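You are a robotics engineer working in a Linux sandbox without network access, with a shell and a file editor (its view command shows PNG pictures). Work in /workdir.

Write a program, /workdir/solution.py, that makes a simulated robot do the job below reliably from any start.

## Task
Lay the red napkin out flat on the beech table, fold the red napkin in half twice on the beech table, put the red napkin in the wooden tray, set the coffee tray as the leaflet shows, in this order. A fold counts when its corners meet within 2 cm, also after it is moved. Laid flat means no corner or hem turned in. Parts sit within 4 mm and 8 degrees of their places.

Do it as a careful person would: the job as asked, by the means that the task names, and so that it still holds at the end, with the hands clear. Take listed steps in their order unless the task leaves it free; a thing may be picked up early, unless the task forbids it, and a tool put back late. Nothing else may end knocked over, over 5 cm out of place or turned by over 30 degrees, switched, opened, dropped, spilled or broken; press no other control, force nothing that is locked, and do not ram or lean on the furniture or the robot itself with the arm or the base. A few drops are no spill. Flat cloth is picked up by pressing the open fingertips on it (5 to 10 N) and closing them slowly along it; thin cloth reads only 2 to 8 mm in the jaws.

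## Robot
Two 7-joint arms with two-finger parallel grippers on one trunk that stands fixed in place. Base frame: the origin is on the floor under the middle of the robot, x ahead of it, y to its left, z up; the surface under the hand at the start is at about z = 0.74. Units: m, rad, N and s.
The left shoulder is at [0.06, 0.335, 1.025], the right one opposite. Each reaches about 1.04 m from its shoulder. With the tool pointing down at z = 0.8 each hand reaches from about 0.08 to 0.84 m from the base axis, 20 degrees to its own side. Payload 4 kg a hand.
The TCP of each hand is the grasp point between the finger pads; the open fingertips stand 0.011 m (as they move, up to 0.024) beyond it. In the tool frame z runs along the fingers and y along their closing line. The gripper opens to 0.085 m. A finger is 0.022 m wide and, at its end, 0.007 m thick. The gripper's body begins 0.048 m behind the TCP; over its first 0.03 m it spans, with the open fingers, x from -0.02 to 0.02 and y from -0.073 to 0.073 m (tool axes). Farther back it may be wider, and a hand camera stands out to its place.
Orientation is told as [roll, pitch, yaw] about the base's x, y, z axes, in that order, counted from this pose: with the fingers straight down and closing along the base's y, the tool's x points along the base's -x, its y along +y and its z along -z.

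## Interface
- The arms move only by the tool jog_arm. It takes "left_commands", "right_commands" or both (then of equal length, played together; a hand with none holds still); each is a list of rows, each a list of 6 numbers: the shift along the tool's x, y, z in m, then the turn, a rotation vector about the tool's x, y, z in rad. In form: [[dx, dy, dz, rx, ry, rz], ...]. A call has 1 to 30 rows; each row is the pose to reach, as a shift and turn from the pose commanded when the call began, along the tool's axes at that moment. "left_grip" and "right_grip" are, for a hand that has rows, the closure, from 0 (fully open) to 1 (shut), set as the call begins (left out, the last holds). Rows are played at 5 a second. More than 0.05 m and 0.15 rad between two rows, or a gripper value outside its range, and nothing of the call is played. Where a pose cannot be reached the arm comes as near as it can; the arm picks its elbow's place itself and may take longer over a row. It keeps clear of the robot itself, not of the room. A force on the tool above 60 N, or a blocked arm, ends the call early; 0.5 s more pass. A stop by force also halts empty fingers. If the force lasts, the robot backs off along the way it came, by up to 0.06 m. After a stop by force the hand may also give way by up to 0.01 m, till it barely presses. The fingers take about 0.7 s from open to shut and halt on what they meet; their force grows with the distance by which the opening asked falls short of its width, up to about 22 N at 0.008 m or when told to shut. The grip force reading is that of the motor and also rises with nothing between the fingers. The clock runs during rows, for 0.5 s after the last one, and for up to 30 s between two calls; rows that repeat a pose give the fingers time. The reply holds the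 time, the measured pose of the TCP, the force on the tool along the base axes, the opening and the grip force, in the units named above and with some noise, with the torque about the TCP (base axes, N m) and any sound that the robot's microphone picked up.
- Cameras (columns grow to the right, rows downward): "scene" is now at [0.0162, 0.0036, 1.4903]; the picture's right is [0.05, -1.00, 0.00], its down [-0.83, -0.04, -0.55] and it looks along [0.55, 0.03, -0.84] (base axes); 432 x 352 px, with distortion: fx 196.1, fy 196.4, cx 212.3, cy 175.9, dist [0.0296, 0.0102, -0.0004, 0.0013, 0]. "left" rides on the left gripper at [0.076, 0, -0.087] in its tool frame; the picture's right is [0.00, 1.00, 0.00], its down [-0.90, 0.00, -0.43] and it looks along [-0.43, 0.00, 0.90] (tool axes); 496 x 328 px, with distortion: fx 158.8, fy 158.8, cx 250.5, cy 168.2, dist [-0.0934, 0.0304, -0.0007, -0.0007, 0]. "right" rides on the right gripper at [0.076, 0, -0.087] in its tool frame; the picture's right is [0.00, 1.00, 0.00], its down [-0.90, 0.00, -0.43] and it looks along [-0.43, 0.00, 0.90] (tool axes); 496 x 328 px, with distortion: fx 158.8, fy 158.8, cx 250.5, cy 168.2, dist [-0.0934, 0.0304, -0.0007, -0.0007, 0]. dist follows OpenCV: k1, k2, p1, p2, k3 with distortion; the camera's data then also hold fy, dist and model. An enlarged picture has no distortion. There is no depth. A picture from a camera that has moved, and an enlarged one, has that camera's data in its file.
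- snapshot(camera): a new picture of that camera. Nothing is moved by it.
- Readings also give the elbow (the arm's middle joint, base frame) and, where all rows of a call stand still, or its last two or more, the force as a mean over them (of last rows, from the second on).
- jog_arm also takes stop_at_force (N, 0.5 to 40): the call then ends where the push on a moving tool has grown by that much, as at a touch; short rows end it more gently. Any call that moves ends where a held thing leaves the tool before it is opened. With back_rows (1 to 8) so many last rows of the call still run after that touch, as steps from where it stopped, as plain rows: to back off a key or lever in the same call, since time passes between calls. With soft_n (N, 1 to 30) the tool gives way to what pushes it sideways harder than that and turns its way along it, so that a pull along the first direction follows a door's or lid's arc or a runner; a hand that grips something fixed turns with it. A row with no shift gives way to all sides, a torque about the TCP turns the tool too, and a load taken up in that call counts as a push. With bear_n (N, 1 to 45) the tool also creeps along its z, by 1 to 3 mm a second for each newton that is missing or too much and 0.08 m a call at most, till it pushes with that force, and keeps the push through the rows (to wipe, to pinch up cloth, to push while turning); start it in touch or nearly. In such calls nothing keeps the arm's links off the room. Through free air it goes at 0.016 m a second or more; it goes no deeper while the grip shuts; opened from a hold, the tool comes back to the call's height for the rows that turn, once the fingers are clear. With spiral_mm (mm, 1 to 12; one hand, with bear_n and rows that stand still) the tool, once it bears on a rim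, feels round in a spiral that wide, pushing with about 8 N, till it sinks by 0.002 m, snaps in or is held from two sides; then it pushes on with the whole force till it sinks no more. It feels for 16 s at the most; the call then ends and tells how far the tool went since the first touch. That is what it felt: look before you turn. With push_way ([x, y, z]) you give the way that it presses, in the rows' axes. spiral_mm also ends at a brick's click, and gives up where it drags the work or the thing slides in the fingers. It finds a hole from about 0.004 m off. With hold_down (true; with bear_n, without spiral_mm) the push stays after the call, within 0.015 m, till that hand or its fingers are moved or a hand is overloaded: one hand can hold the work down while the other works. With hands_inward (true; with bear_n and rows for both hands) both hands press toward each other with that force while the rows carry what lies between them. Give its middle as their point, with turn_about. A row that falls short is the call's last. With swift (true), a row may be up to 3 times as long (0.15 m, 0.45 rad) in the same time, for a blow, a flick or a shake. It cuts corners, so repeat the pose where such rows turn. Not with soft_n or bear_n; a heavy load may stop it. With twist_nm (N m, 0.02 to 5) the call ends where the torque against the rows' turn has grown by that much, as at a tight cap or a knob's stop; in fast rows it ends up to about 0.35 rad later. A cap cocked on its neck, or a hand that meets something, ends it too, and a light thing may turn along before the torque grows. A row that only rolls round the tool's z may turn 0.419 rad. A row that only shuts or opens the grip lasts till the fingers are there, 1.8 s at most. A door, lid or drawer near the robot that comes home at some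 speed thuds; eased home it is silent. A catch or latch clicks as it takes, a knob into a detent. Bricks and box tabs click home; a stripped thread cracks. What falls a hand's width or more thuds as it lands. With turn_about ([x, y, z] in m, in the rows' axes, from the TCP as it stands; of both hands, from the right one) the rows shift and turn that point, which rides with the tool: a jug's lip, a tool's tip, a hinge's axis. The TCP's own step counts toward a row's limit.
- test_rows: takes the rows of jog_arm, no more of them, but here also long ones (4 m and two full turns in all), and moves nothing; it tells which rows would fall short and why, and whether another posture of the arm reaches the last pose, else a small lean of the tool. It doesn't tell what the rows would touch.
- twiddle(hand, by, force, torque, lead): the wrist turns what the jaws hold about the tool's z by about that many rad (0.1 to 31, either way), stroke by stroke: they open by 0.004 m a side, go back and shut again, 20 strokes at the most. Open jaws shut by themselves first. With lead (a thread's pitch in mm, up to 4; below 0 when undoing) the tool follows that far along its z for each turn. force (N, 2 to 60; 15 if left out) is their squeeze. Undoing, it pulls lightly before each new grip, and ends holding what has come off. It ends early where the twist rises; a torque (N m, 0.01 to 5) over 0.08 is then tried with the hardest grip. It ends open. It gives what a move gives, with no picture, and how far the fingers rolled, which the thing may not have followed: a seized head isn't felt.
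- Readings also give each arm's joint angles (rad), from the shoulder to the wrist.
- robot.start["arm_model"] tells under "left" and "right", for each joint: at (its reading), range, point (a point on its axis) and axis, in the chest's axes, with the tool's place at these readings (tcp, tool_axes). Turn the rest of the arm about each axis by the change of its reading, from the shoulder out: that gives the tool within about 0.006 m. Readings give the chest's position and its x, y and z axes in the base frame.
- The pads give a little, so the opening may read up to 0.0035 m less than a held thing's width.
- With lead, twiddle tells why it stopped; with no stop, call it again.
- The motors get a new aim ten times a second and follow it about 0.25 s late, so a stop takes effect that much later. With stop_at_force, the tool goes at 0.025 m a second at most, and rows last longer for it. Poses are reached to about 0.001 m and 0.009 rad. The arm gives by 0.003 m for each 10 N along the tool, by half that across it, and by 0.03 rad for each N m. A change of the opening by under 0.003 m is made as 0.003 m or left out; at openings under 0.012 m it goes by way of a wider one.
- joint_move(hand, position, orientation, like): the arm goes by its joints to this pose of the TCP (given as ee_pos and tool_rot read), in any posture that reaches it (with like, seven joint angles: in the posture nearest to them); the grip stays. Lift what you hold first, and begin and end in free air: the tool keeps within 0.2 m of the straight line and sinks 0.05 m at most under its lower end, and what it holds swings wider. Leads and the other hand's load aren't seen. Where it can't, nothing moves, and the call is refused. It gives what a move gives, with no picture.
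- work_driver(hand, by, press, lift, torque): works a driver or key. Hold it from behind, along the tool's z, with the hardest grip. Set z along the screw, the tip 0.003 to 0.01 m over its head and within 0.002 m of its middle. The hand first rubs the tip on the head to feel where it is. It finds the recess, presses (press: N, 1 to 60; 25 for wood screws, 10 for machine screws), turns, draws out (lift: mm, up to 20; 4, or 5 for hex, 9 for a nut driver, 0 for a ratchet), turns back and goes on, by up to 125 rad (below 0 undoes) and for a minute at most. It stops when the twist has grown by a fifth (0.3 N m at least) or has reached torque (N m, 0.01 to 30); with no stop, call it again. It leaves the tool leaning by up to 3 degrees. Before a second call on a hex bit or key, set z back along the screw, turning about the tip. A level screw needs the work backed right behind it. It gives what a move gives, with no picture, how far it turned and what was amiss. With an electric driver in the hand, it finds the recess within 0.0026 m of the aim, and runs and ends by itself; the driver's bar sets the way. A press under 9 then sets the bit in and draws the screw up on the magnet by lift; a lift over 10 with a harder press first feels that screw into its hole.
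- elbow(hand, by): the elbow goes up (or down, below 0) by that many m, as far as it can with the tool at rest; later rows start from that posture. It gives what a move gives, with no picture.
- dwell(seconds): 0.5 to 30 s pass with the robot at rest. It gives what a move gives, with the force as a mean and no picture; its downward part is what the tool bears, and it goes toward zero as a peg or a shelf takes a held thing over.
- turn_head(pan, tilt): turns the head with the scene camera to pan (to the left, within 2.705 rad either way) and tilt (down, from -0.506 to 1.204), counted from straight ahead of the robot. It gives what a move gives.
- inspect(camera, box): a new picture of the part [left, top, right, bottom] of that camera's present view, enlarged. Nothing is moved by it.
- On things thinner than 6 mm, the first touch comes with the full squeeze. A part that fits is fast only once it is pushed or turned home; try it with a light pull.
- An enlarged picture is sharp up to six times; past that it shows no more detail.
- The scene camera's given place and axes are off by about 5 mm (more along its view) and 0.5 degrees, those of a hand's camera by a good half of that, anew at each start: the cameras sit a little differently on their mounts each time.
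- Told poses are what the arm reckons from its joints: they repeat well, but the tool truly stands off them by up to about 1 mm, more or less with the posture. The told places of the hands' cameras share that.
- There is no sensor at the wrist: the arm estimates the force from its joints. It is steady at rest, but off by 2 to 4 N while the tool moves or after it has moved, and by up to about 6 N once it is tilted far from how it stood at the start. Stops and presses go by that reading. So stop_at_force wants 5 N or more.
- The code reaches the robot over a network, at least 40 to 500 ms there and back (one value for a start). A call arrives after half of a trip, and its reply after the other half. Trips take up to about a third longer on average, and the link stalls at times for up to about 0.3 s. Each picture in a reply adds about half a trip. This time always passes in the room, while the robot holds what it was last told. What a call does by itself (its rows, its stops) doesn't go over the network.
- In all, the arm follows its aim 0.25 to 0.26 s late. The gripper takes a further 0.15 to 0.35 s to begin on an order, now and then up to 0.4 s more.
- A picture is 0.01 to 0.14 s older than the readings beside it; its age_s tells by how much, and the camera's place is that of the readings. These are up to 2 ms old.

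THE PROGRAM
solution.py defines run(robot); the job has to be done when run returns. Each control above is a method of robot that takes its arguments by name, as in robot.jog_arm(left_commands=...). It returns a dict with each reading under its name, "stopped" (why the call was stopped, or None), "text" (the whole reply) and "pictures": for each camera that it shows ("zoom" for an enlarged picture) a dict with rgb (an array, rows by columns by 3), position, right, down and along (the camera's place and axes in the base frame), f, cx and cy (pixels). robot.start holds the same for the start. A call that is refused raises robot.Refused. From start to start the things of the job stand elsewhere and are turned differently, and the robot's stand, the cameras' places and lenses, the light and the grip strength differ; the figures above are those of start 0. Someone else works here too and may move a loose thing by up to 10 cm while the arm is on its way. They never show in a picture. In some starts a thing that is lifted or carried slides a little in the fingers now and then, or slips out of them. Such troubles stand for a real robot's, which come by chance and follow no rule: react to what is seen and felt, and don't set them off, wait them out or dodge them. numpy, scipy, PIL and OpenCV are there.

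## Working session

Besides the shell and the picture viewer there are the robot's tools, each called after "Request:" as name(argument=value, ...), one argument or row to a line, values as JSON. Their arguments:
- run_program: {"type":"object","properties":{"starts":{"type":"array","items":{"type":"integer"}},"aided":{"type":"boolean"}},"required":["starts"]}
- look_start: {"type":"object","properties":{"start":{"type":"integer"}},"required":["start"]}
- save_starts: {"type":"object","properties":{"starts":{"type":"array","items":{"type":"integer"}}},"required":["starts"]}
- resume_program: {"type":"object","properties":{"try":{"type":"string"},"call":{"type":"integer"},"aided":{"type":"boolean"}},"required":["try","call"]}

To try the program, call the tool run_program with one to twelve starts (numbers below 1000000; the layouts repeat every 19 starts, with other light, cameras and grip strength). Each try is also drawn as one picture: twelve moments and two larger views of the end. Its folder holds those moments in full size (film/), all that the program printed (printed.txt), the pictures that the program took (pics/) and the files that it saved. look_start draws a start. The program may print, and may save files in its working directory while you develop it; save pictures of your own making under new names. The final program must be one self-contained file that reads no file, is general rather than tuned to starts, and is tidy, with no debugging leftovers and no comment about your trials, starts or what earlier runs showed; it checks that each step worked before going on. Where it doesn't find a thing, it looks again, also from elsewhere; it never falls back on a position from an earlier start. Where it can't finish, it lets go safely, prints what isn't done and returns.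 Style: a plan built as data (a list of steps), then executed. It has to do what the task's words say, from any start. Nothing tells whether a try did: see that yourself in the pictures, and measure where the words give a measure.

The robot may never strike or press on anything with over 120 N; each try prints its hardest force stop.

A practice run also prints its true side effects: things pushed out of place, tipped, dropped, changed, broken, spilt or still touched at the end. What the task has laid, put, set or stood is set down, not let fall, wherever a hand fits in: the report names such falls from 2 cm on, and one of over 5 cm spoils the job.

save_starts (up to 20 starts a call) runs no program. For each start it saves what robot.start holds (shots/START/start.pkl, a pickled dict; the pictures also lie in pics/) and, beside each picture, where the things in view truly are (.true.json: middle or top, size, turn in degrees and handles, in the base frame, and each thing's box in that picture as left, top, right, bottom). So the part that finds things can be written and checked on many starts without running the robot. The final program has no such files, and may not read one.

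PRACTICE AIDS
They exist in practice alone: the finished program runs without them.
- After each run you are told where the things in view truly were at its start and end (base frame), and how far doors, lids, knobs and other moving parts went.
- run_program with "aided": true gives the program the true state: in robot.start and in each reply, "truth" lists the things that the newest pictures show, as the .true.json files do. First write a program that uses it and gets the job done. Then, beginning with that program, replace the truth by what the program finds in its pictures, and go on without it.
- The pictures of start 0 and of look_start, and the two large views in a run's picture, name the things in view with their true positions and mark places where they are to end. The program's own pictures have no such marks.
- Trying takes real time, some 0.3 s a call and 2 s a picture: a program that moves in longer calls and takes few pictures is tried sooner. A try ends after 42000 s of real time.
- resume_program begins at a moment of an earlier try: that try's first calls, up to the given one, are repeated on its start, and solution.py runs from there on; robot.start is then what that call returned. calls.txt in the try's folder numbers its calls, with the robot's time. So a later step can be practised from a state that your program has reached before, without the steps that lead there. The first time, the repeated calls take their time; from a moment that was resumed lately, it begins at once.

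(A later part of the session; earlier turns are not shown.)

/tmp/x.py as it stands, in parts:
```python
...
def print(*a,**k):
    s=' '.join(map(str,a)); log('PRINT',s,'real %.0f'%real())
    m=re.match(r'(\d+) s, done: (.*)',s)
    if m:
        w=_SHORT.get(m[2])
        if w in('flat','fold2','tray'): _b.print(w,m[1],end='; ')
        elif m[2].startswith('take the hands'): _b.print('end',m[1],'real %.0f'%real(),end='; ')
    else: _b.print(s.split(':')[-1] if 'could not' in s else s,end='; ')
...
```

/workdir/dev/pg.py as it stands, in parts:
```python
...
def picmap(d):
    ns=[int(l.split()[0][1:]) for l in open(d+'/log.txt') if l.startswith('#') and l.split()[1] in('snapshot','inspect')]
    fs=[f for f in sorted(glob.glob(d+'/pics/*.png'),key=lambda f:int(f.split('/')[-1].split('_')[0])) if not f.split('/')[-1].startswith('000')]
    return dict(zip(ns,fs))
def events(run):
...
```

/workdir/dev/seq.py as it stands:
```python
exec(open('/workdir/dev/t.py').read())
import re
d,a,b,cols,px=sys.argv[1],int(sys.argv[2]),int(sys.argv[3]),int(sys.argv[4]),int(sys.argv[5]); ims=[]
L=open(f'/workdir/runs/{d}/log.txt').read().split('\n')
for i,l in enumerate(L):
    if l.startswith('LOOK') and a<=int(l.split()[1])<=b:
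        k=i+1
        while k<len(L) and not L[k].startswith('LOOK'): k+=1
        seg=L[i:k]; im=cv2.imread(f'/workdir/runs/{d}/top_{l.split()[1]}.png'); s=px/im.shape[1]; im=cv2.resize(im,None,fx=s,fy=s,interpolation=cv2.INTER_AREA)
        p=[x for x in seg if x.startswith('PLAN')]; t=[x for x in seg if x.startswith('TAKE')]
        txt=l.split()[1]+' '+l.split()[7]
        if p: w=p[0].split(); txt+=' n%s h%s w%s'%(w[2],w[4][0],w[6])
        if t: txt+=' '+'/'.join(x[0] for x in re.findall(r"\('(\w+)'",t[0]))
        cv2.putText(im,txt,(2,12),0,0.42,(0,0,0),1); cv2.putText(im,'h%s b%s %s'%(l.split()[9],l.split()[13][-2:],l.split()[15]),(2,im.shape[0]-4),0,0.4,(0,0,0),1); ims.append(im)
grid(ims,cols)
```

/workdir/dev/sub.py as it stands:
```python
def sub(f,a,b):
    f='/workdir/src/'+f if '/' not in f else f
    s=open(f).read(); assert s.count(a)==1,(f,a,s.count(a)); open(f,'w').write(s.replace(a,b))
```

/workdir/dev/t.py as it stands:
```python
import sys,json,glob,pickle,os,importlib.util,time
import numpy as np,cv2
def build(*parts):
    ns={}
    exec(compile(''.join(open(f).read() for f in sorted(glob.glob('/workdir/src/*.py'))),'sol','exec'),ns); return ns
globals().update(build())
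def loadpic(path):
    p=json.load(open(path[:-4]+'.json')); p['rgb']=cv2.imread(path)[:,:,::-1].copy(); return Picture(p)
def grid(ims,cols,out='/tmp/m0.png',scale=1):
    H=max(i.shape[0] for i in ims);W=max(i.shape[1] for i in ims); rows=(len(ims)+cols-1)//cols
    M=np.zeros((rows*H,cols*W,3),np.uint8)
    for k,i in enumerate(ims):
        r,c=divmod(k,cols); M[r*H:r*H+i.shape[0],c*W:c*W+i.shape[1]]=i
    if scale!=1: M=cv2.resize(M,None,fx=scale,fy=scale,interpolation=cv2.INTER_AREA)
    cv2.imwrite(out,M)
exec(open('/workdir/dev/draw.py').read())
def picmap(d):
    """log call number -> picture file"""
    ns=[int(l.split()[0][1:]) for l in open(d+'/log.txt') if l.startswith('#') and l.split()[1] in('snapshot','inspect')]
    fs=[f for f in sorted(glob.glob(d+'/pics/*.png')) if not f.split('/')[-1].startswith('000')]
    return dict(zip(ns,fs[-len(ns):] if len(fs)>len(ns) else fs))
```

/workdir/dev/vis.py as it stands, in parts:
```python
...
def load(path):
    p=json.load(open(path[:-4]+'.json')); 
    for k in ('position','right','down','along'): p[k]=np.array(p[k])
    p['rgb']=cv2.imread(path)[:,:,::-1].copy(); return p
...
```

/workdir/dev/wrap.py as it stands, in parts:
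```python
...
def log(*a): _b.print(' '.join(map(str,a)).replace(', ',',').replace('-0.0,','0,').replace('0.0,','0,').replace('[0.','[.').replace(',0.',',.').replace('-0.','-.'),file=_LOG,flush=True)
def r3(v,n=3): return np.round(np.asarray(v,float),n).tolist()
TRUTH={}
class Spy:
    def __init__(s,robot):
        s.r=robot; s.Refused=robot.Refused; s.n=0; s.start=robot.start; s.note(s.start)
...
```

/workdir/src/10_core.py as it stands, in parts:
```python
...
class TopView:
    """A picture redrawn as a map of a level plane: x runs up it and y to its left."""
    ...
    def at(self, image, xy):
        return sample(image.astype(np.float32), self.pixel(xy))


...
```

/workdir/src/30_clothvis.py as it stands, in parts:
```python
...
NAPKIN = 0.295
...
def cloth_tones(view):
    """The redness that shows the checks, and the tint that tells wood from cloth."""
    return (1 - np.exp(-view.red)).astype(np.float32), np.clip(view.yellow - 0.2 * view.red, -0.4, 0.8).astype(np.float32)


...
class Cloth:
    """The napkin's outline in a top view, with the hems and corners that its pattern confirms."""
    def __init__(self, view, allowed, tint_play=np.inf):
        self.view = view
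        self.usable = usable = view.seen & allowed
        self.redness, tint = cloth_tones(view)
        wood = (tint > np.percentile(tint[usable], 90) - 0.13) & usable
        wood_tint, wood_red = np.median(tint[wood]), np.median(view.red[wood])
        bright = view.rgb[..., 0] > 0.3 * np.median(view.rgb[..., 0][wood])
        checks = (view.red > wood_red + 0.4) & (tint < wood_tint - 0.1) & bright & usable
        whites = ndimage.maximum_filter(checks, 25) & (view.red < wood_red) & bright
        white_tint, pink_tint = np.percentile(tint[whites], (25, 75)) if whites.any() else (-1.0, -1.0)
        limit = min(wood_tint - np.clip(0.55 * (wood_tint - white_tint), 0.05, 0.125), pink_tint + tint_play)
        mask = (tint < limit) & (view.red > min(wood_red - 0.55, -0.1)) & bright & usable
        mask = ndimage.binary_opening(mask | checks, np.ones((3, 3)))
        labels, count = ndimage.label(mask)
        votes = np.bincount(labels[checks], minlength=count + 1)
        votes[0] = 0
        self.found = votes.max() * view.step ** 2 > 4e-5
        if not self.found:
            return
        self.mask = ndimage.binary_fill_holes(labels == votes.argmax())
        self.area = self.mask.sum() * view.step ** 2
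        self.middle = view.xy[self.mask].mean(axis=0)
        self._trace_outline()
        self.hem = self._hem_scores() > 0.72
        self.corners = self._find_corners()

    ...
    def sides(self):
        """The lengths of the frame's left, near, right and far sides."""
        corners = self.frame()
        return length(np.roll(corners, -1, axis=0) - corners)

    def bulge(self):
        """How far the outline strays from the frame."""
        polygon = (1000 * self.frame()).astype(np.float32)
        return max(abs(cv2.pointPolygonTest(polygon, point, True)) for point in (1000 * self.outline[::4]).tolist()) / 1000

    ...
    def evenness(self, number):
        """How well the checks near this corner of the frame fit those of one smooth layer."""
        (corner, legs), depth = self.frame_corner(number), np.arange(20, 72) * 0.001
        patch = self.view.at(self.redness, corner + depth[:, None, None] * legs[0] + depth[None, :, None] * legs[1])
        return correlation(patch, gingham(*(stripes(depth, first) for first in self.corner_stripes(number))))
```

```bash
cd /workdir; cat > dev/col.py <<'EOF'
exec(open('/workdir/dev/pg.py').read().split("if __name__")[0])
d='/workdir/runs/042_start202'; L=open(d+'/log.txt').read().split('\n'); pm=picmap(d)
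l=[x for x in L if x.startswith('LOOK 25')][0]; v=TopView(loadpic(pm[int(l.split()[3])]),(0.21,-0.15),(0.62,0.24)); c=Cloth(v,v.xy[...,0]>0)
r,t=cloth_tones(v); print('wood',np.median(v.rgb[~c.mask&v.seen],0),np.median(t[~c.mask]))
q=v.xy[c.mask]; y=q[q[:,0]<q[:,0].min()+0.03][:,1].mean()
for x in np.arange(0.22,0.34,0.007): p=np.array([x,y]); print('%.3f'%x,v.at(v.rgb,p).round(),'%.2f %.2f'%(v.at(v.red,p),v.at(t,p)),v.at(c.mask,p))
EOF
python3 dev/col.py; python3 dev/seq.py 042_start211 1 24 8 235; cp /tmp/m0.png /tmp/a.png; python3 dev/seq.py 042_start200 12 35 8 235; python3 -c "
import cv2,numpy as np
a,b=cv2.imread('/tmp/a.png'),cv2.imread('/tmp/m0.png'); cv2.imwrite('/tmp/m0.png',np.vstack([a,b]))"
```

```text
wood [200.35466 148.6881  102.85347] 0.30880338
0.220 [149. 112.  90.] 0.28 0.16 0.0
0.227 [154. 117.  93.] 0.27 0.17 0.0
0.234 [166. 128. 102.] 0.26 0.17 0.0
0.241 [164. 126.  99.] 0.26 0.19 0.0
0.248 [162. 123.  96.] 0.27 0.20 0.0
0.255 [152. 114.  89.] 0.29 0.18 0.0
0.262 [143. 106.  84.] 0.30 0.17 0.0
0.269 [136. 100.  78.] 0.31 0.19 0.0
0.276 [134.  95.  74.] 0.34 0.19 0.0
0.283 [141.  39.  34.] 1.30 -0.13 1.0
0.290 [141.  46.  41.] 1.11 -0.11 1.0
0.297 [202. 169. 160.] 0.18 0.02 1.0
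0.304 [202. 170. 160.] 0.17 0.03 1.0
0.311 [212. 169. 160.] 0.23 0.01 1.0
0.318 [148.  45.  39.] 1.19 -0.09 1.0
0.325 [156.  73.  65.] 0.76 -0.03 1.0
0.332 [204. 171. 161.] 0.18 0.03 1.0
0.339 [203. 170. 158.] 0.17 0.04 1.0
```

View /tmp/m0.png

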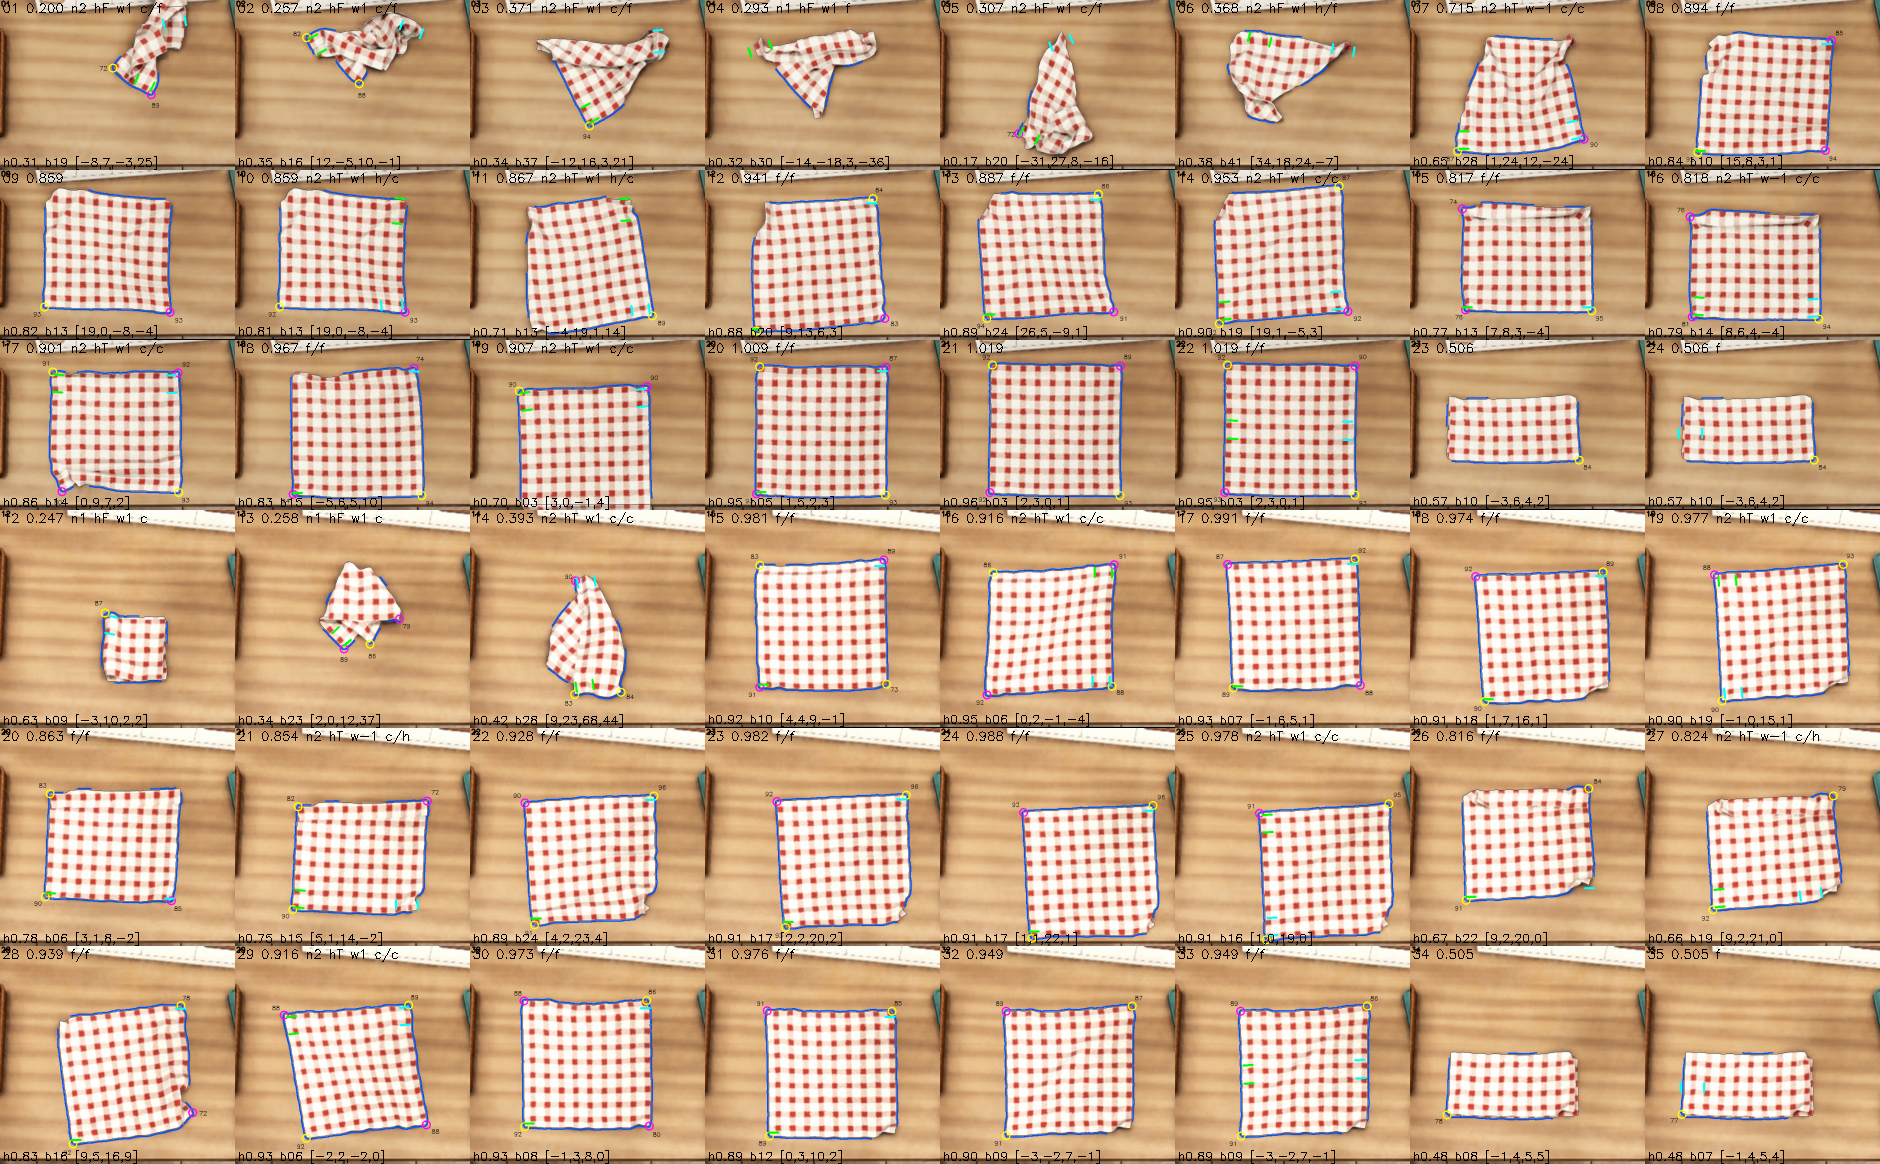

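```bash
cd /workdir; cat > dev/stk.py <<'EOF'
import re,sys,glob,numpy as np
def parse(l):
    w=l.split(); C=eval(re.sub(r'(?<![\d])\.(\d)',r'0.\1',' '.join(w[17:]))) 
    return dict(tag=w[1],area=float(w[7]),hem=float(w[9]),sides=eval(w[11]),bulge=float(w[13]),blunt=eval(w[15]),C=C)
def f(a): return '%.2f n%d s%3d b%2d %s'%(a['area'],len(a['C']),1000*min(a['sides']),1000*a['bulge'],str(a['blunt']).replace(' ','').ljust(13))
rows=[]
for run in sys.argv[1:]:
  for d in sorted(glob.glob('runs/%s_start*'%run)):
    if d.endswith('202'): continue
    L=open(d+'/log.txt').read().split('\n'); I=[i for i,l in enumerate(L) if l.startswith('LOOK')]
    for i,k in zip(I,I[1:]):
        seg=L[i:k]
        if sum("'bear_n': 5" in x for x in seg)==2:
            a,b=parse(L[i]),parse(L[k]); nxt=[x for x in L[k:k+3] if x.startswith('PRINT')]
            rows.append((len(a['C']),a['area'],'%s:%s %s -> %s %s'%(d[-3:],a['tag'],f(a),f(b),'OK' if nxt else '')))
for r in sorted(rows): print(r[2])
EOF
python3 dev/stk.py 042
```

```text
204:42 0.92 n1 s267 b14 [0,3,19,-10]  -> 0.93 n2 s270 b11 [-2,-5,8,-6]  
210:07 0.90 n2 s259 b12 [3,3,8,10]    -> 0.85 n3 s254 b 8 [-6,-1,-1,-7] 
203:43 0.91 n2 s267 b15 [5,7,11,14]   -> 0.91 n3 s274 b11 [1,-6,3,15]   
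200:42 0.95 n2 s277 b 9 [6,3,4,7]     -> 0.98 n3 s286 b 5 [4,4,2,6]     OK
204:40 0.96 n2 s277 b 8 [2,10,3,5]    -> 0.89 n2 s257 b11 [-5,17,-2,-8] 
208:19 0.92 n3 s280 b11 [15,-1,-2,0]  -> 0.93 n2 s272 b 7 [-4,-1,7,-7]  
207:36 0.92 n3 s278 b 9 [-6,8,3,0]    -> 0.91 n4 s276 b 8 [-7,4,-5,-1]  
200:22 0.93 n3 s278 b24 [4,2,23,4]    -> 0.98 n3 s289 b17 [2,2,20,2]    
200:28 0.94 n3 s272 b16 [9,5,16,9]    -> 0.92 n4 s274 b 6 [-2,2,-2,0]   
203:32 0.94 n3 s269 b15 [-4,5,11,4]   -> 1.02 n3 s292 b 5 [-3,2,5,3]    OK
204:11 0.95 n3 s265 b 9 [8,8,6,-1]    -> 0.90 n1 s259 b15 [1,-7,1,22]   
204:25 0.95 n3 s284 b11 [-2,15,-5,3]  -> 1.00 n3 s290 b 6 [1,9,-2,6]    OK
210:03 0.95 n3 s280 b11 [-2,2,-2,15]  -> 1.00 n3 s294 b11 [-1,-1,-2,15] 
204:14 0.96 n3 s279 b13 [-2,7,17,8]   -> 0.99 n4 s286 b 5 [-1,1,4,3]    OK
204:57 0.96 n3 s281 b 9 [-3,-5,5,5]   -> 1.01 n3 s291 b 7 [-6,1,5,3]    OK
211:18 0.97 n3 s271 b15 [-5,6,5,10]   -> 0.91 n2 s260 b 3 [3,0,-1,4]    
204:46 0.97 n3 s272 b11 [-2,3,4,3]    -> 0.95 n4 s271 b 8 [-3,-3,-4,5]  
204:24 0.97 n3 s290 b12 [2,16,4,6]    -> 0.95 n3 s284 b11 [-2,15,-5,3]  
203:17 1.00 n3 s287 b 7 [6,2,5,4]     -> 1.02 n3 s291 b 6 [6,0,2,3]     OK
210:04 1.00 n3 s294 b11 [-1,-1,-2,15] -> 1.01 n3 s295 b11 [-1,-1,-1,17] 
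206:15 1.02 n3 s296 b 4 [4,3,1,4]     -> 1.00 n4 s290 b 4 [0,0,-2,2]    OK
203:47 1.02 n3 s295 b 5 [4,4,3,1]     -> 1.04 n4 s298 b 5 [2,1,3,1]     OK
205:03 0.91 n4 s278 b20 [2,9,-4,29]   -> 0.98 n3 s289 b 7 [0,5,-4,4]    OK
209:11 0.93 n4 s276 b 8 [0,-5,-2,4]   -> 0.97 n4 s286 b 5 [0,-2,-1,1]   OK
204:47 0.95 n4 s271 b 8 [-3,-3,-4,5]  -> 1.02 n4 s290 b 4 [2,0,-1,6]    OK
203:23 0.95 n4 s272 b 7 [11,5,2,4]    -> 0.98 n4 s286 b 4 [0,0,2,-1]    OK
207:03 0.96 n4 s281 b 6 [2,3,2,3]     -> 1.01 n4 s293 b 3 [1,0,-1,0]    OK
208:07 0.97 n4 s284 b 5 [3,5,4,4]     -> 1.00 n4 s291 b 4 [0,2,1,1]     OK
209:10 0.97 n4 s286 b 4 [1,1,2,3]     -> 0.93 n4 s276 b 8 [0,-5,-2,4]   
210:09 0.97 n4 s286 b 4 [-1,2,4,4]    -> 1.01 n4 s294 b 3 [0,3,2,4]     OK
200:06 0.97 n4 s286 b15 [6,18,5,2]    -> 0.99 n4 s288 b 4 [3,6,0,3]     OK
200:15 0.98 n4 s280 b10 [4,4,9,-1]    -> 0.92 n4 s278 b 6 [0,2,-1,-4]   
206:03 0.98 n4 s284 b 7 [-1,6,-1,7]   -> 1.04 n4 s298 b 4 [0,3,0,4]     OK
207:27 0.99 n4 s288 b 7 [3,4,7,4]     -> 0.99 n4 s291 b 4 [2,1,3,2]     OK
206:34 0.99 n4 s287 b 6 [1,4,6,4]     -> 1.03 n4 s296 b 3 [4,1,3,-1]    OK
203:03 1.00 n4 s289 b 8 [1,5,-3,7]    -> 1.03 n4 s296 b 3 [1,1,-1,5]    OK
201:07 1.00 n4 s290 b 6 [3,6,8,6]     -> 1.00 n4 s291 b 4 [0,5,3,4]     OK
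211:20 1.01 n4 s294 b 5 [1,5,2,3]     -> 1.02 n4 s296 b 3 [2,3,0,1]     OK
208:23 1.02 n4 s295 b 6 [3,8,5,0]     -> 1.01 n4 s292 b 5 [2,7,4,1]     OK
206:45 1.03 n4 s296 b 7 [3,4,5,1]     -> 1.04 n4 s298 b 4 [0,2,0,2]     OK
```

```bash
cd /workdir; cat > /tmp/e1.py <<'EOF'
exec(open('dev/sub.py').read())
sub('30_clothvis.py','''        mask = (tint < limit) & (view.red''','''        shaded = view.rgb[..., 2] < 1.15 * np.median(view.rgb[..., 2][wood])    # wood in the shade is less yellow
        mask = (tint < limit - 0.06 * shaded) & (view.red''')
EOF
python3 /tmp/e1.py; cat > dev/cmpmask.py <<'EOF'
exec(open('/workdir/dev/pg.py').read().split("if __name__")[0])
O={}; exec(compile(''.join(open(f).read() for f in sorted(glob.glob('/workdir/old/src_042/*.py'))),'sol','exec'),O)
rows=[];ims=[]
for d in sorted(glob.glob('/workdir/runs/042_start*')+glob.glob('/workdir/runs/040_start*')):
    L=open(d+'/log.txt').read().split('\n'); pm=picmap(d)
    for l in [x for x in L if x.startswith('LOOK')][::2]:
        P=loadpic(pm[int(l.split()[3])]); c=P.position[:2]+P.axes[2,:2]*(0.742-P.position[2])/P.axes[2,2]
        if P.position[2]<1.3: continue
        x0=0.215 if abs(json.load(open(f'/workdir/shots/{int(d.split("start")[-1])%19}/pics/000_scene.true.json'))['things'][1].get('top',[0.6])[0]-0.6)<0.01 else 0.265
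        v=TopView(P,(x0,c[1]-0.22),(x0+0.36,c[1]+0.22),z=0.742); al=v.xy[...,0]>0
        a,b=O['Cloth'](v,al),Cloth(v,al)
        if not(a.found and b.found): print('nf',d[-3:],l[:8],a.found,b.found); continue
        rows.append((d[-3:],l.split()[1],a.area/NAPKIN**2,(b.area-a.area)/NAPKIN**2,a.hem.mean(),b.hem.mean(),len(a.corners),len(b.corners)))
        if abs(rows[-1][3])>0.012 and d[-3:]!='202' or (d[-3:]=='202' and len(ims)<3):
            o=np.clip(v.rgb[...,::-1]-4,0,255).astype(np.uint8).copy(); o[a.mask&~b.mask]=(255,0,0); cv2.putText(o,d[-3:]+':'+l.split()[1],(2,14),0,0.5,(0,0,0),1); ims.append(o)
for s in sorted({r[0] for r in rows}):
    R=np.array([r[2:] for r in rows if r[0]==s]); print(s,len(R),'darea mean %.4f min %.4f'%(R[:,1].mean(),R[:,1].min()),'hem %.2f %.2f'%(R[:,2].mean(),R[:,3].mean()),'corners %.2f %.2f'%(R[:,4].mean(),R[:,5].mean()))
print(len(ims)); grid(ims[:24],6,scale=0.7)
EOF
python3 dev/cmpmask.py 2>&1 | tail -30
```

```text
200 30 darea mean -0.0052 min -0.0110 hem 0.62 0.61 corners 1.93 1.90
201 7 darea mean -0.0028 min -0.0076 hem 0.56 0.56 corners 1.29 1.29
202 32 darea mean -0.0066 min -0.0105 hem 0.68 0.73 corners 2.41 2.47
203 27 darea mean -0.0038 min -0.0069 hem 0.70 0.70 corners 2.22 2.37
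204 30 darea mean -0.0045 min -0.0071 hem 0.66 0.66 corners 1.87 1.87
205 5 darea mean -0.0040 min -0.0065 hem 0.52 0.52 corners 1.80 1.80
206 26 darea mean -0.0035 min -0.0075 hem 0.70 0.69 corners 2.31 2.42
207 34 darea mean -0.0036 min -0.0084 hem 0.63 0.63 corners 1.94 2.06
208 15 darea mean -0.0036 min -0.0084 hem 0.56 0.57 corners 1.67 1.67
209 9 darea mean -0.0023 min -0.0047 hem 0.65 0.65 corners 1.89 1.89
210 8 darea mean -0.0035 min -0.0073 hem 0.78 0.78 corners 2.25 2.50
211 13 darea mean -0.0086 min -0.0699 hem 0.62 0.64 corners 2.15 1.92
t20 10 darea mean -0.0029 min -0.0078 hem 0.63 0.63 corners 1.50 1.50
t24 10 darea mean -0.0041 min -0.0064 hem 0.70 0.71 corners 2.40 2.40
t27 5 darea mean -0.0042 min -0.0066 hem 0.46 0.46 corners 1.20 1.20
t29 8 darea mean -0.0068 min -0.0179 hem 0.56 0.54 corners 1.38 1.38
t32 7 darea mean -0.0024 min -0.0041 hem 0.57 0.57 corners 1.71 1.57
t35 8 darea mean -0.0041 min -0.0060 hem 0.68 0.67 corners 2.12 1.88
t36 9 darea mean -0.0037 min -0.0063 hem 0.41 0.40 corners 0.78 0.78
t38 8 darea mean -0.0034 min -0.0069 hem 0.50 0.49 corners 1.38 1.25
t41 8 darea mean -0.0054 min -0.0149 hem 0.57 0.56 corners 1.62 1.75
t42 6 darea mean -0.0057 min -0.0081 hem 0.50 0.47 corners 1.67 1.83
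t45 5 darea mean -0.0048 min -0.0098 hem 0.49 0.48 corners 1.20 1.40
t49 6 darea mean -0.0040 min -0.0068 hem 0.41 0.40 corners 0.50 1.00
4
```

View /tmp/m0.png

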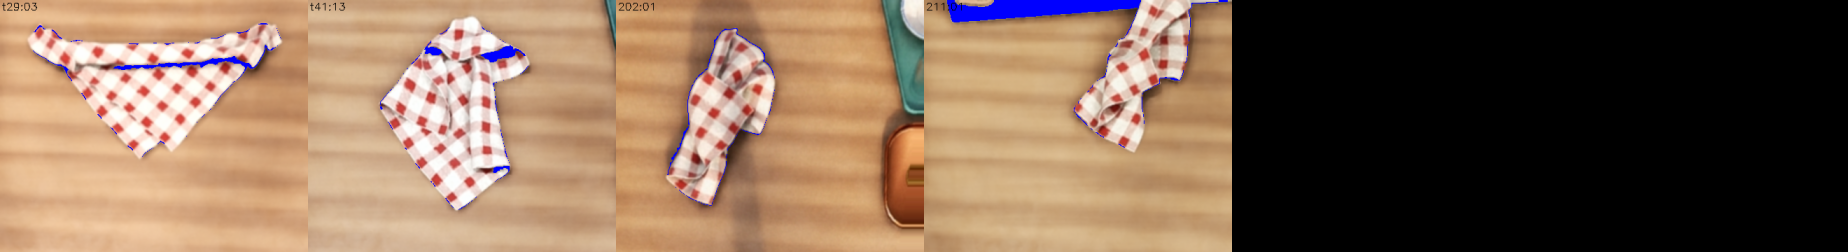

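```bash
cd /workdir; cat > dev/ev.py <<'EOF'
exec(open('/workdir/dev/pg.py').read().split("if __name__")[0])
d='/workdir/runs/042_start202'; L=open(d+'/log.txt').read().split('\n'); pm=picmap(d); o=[]
for l in [x for x in L if x.startswith('LOOK')][3:44:2]:
    v=TopView(loadpic(pm[int(l.split()[3])]),(0.195,-0.18),(0.62,0.24),z=0.742); c=Cloth(v,v.xy[...,0]>0.21); o.append('%s>%.0f'%(l.split()[13][-2:],1000*c.bulge()))
print(' '.join(o))
for e in events('042'):
    v=TopView(loadpic(e['after']),e['hem']-(0.14,0.1),e['hem']+(0.14,0.22),z=0.742); c=Cloth(v,v.xy[...,0]>0)
    if np.abs(c.sides()-0.1475).max()<0.016: print(e['name'],np.round([c.evenness(k) for k in range(4)],2))
EOF
python3 dev/ev.py
```

```text
28>6 18>5 19>5 43>4 27>5 18>3 34>5 18>5 18>4 27>3 41>3 39>36 30>3 26>3 32>5 05>2 36>27 49>4 32>7 30>6 31>8
200:11 [0.8  0.45 0.89 0.94]
200:36 [0.79 0.75 0.62 0.92]
201:12 [0.85 0.9  0.91 0.96]
202:50 [0.79 0.9  0.88 0.9 ]
202:62 [0.92 0.91 0.93 0.92]
203:28 [0.88 0.87 0.87 0.88]
203:52 [0.91 0.94 0.95 0.95]
204:30 [0.91 0.93 0.95 0.94]
205:08 [0.85 0.85 0.95 0.92]
206:08 [0.89 0.93 0.93 0.92]
206:20 [0.9  0.94 0.89 0.87]
206:29 [0.92 0.89 0.66 0.37]
206:39 [0.86 0.86 0.93 0.94]
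206:50 [0.9  0.94 0.95 0.94]
207:20 [0.8  0.81 0.39 0.83]
207:44 [0.82 0.9  0.91 0.92]
207:69 [0.81 0.85 0.63 0.91]
208:12 [0.91 0.93 0.9  0.95]
208:28 [0.9  0.88 0.93 0.95]
209:16 [0.9  0.91 0.9  0.9 ]
210:14 [0.81 0.92 0.9  0.91]
211:25 [0.95 0.93 0.91 0.95]
```

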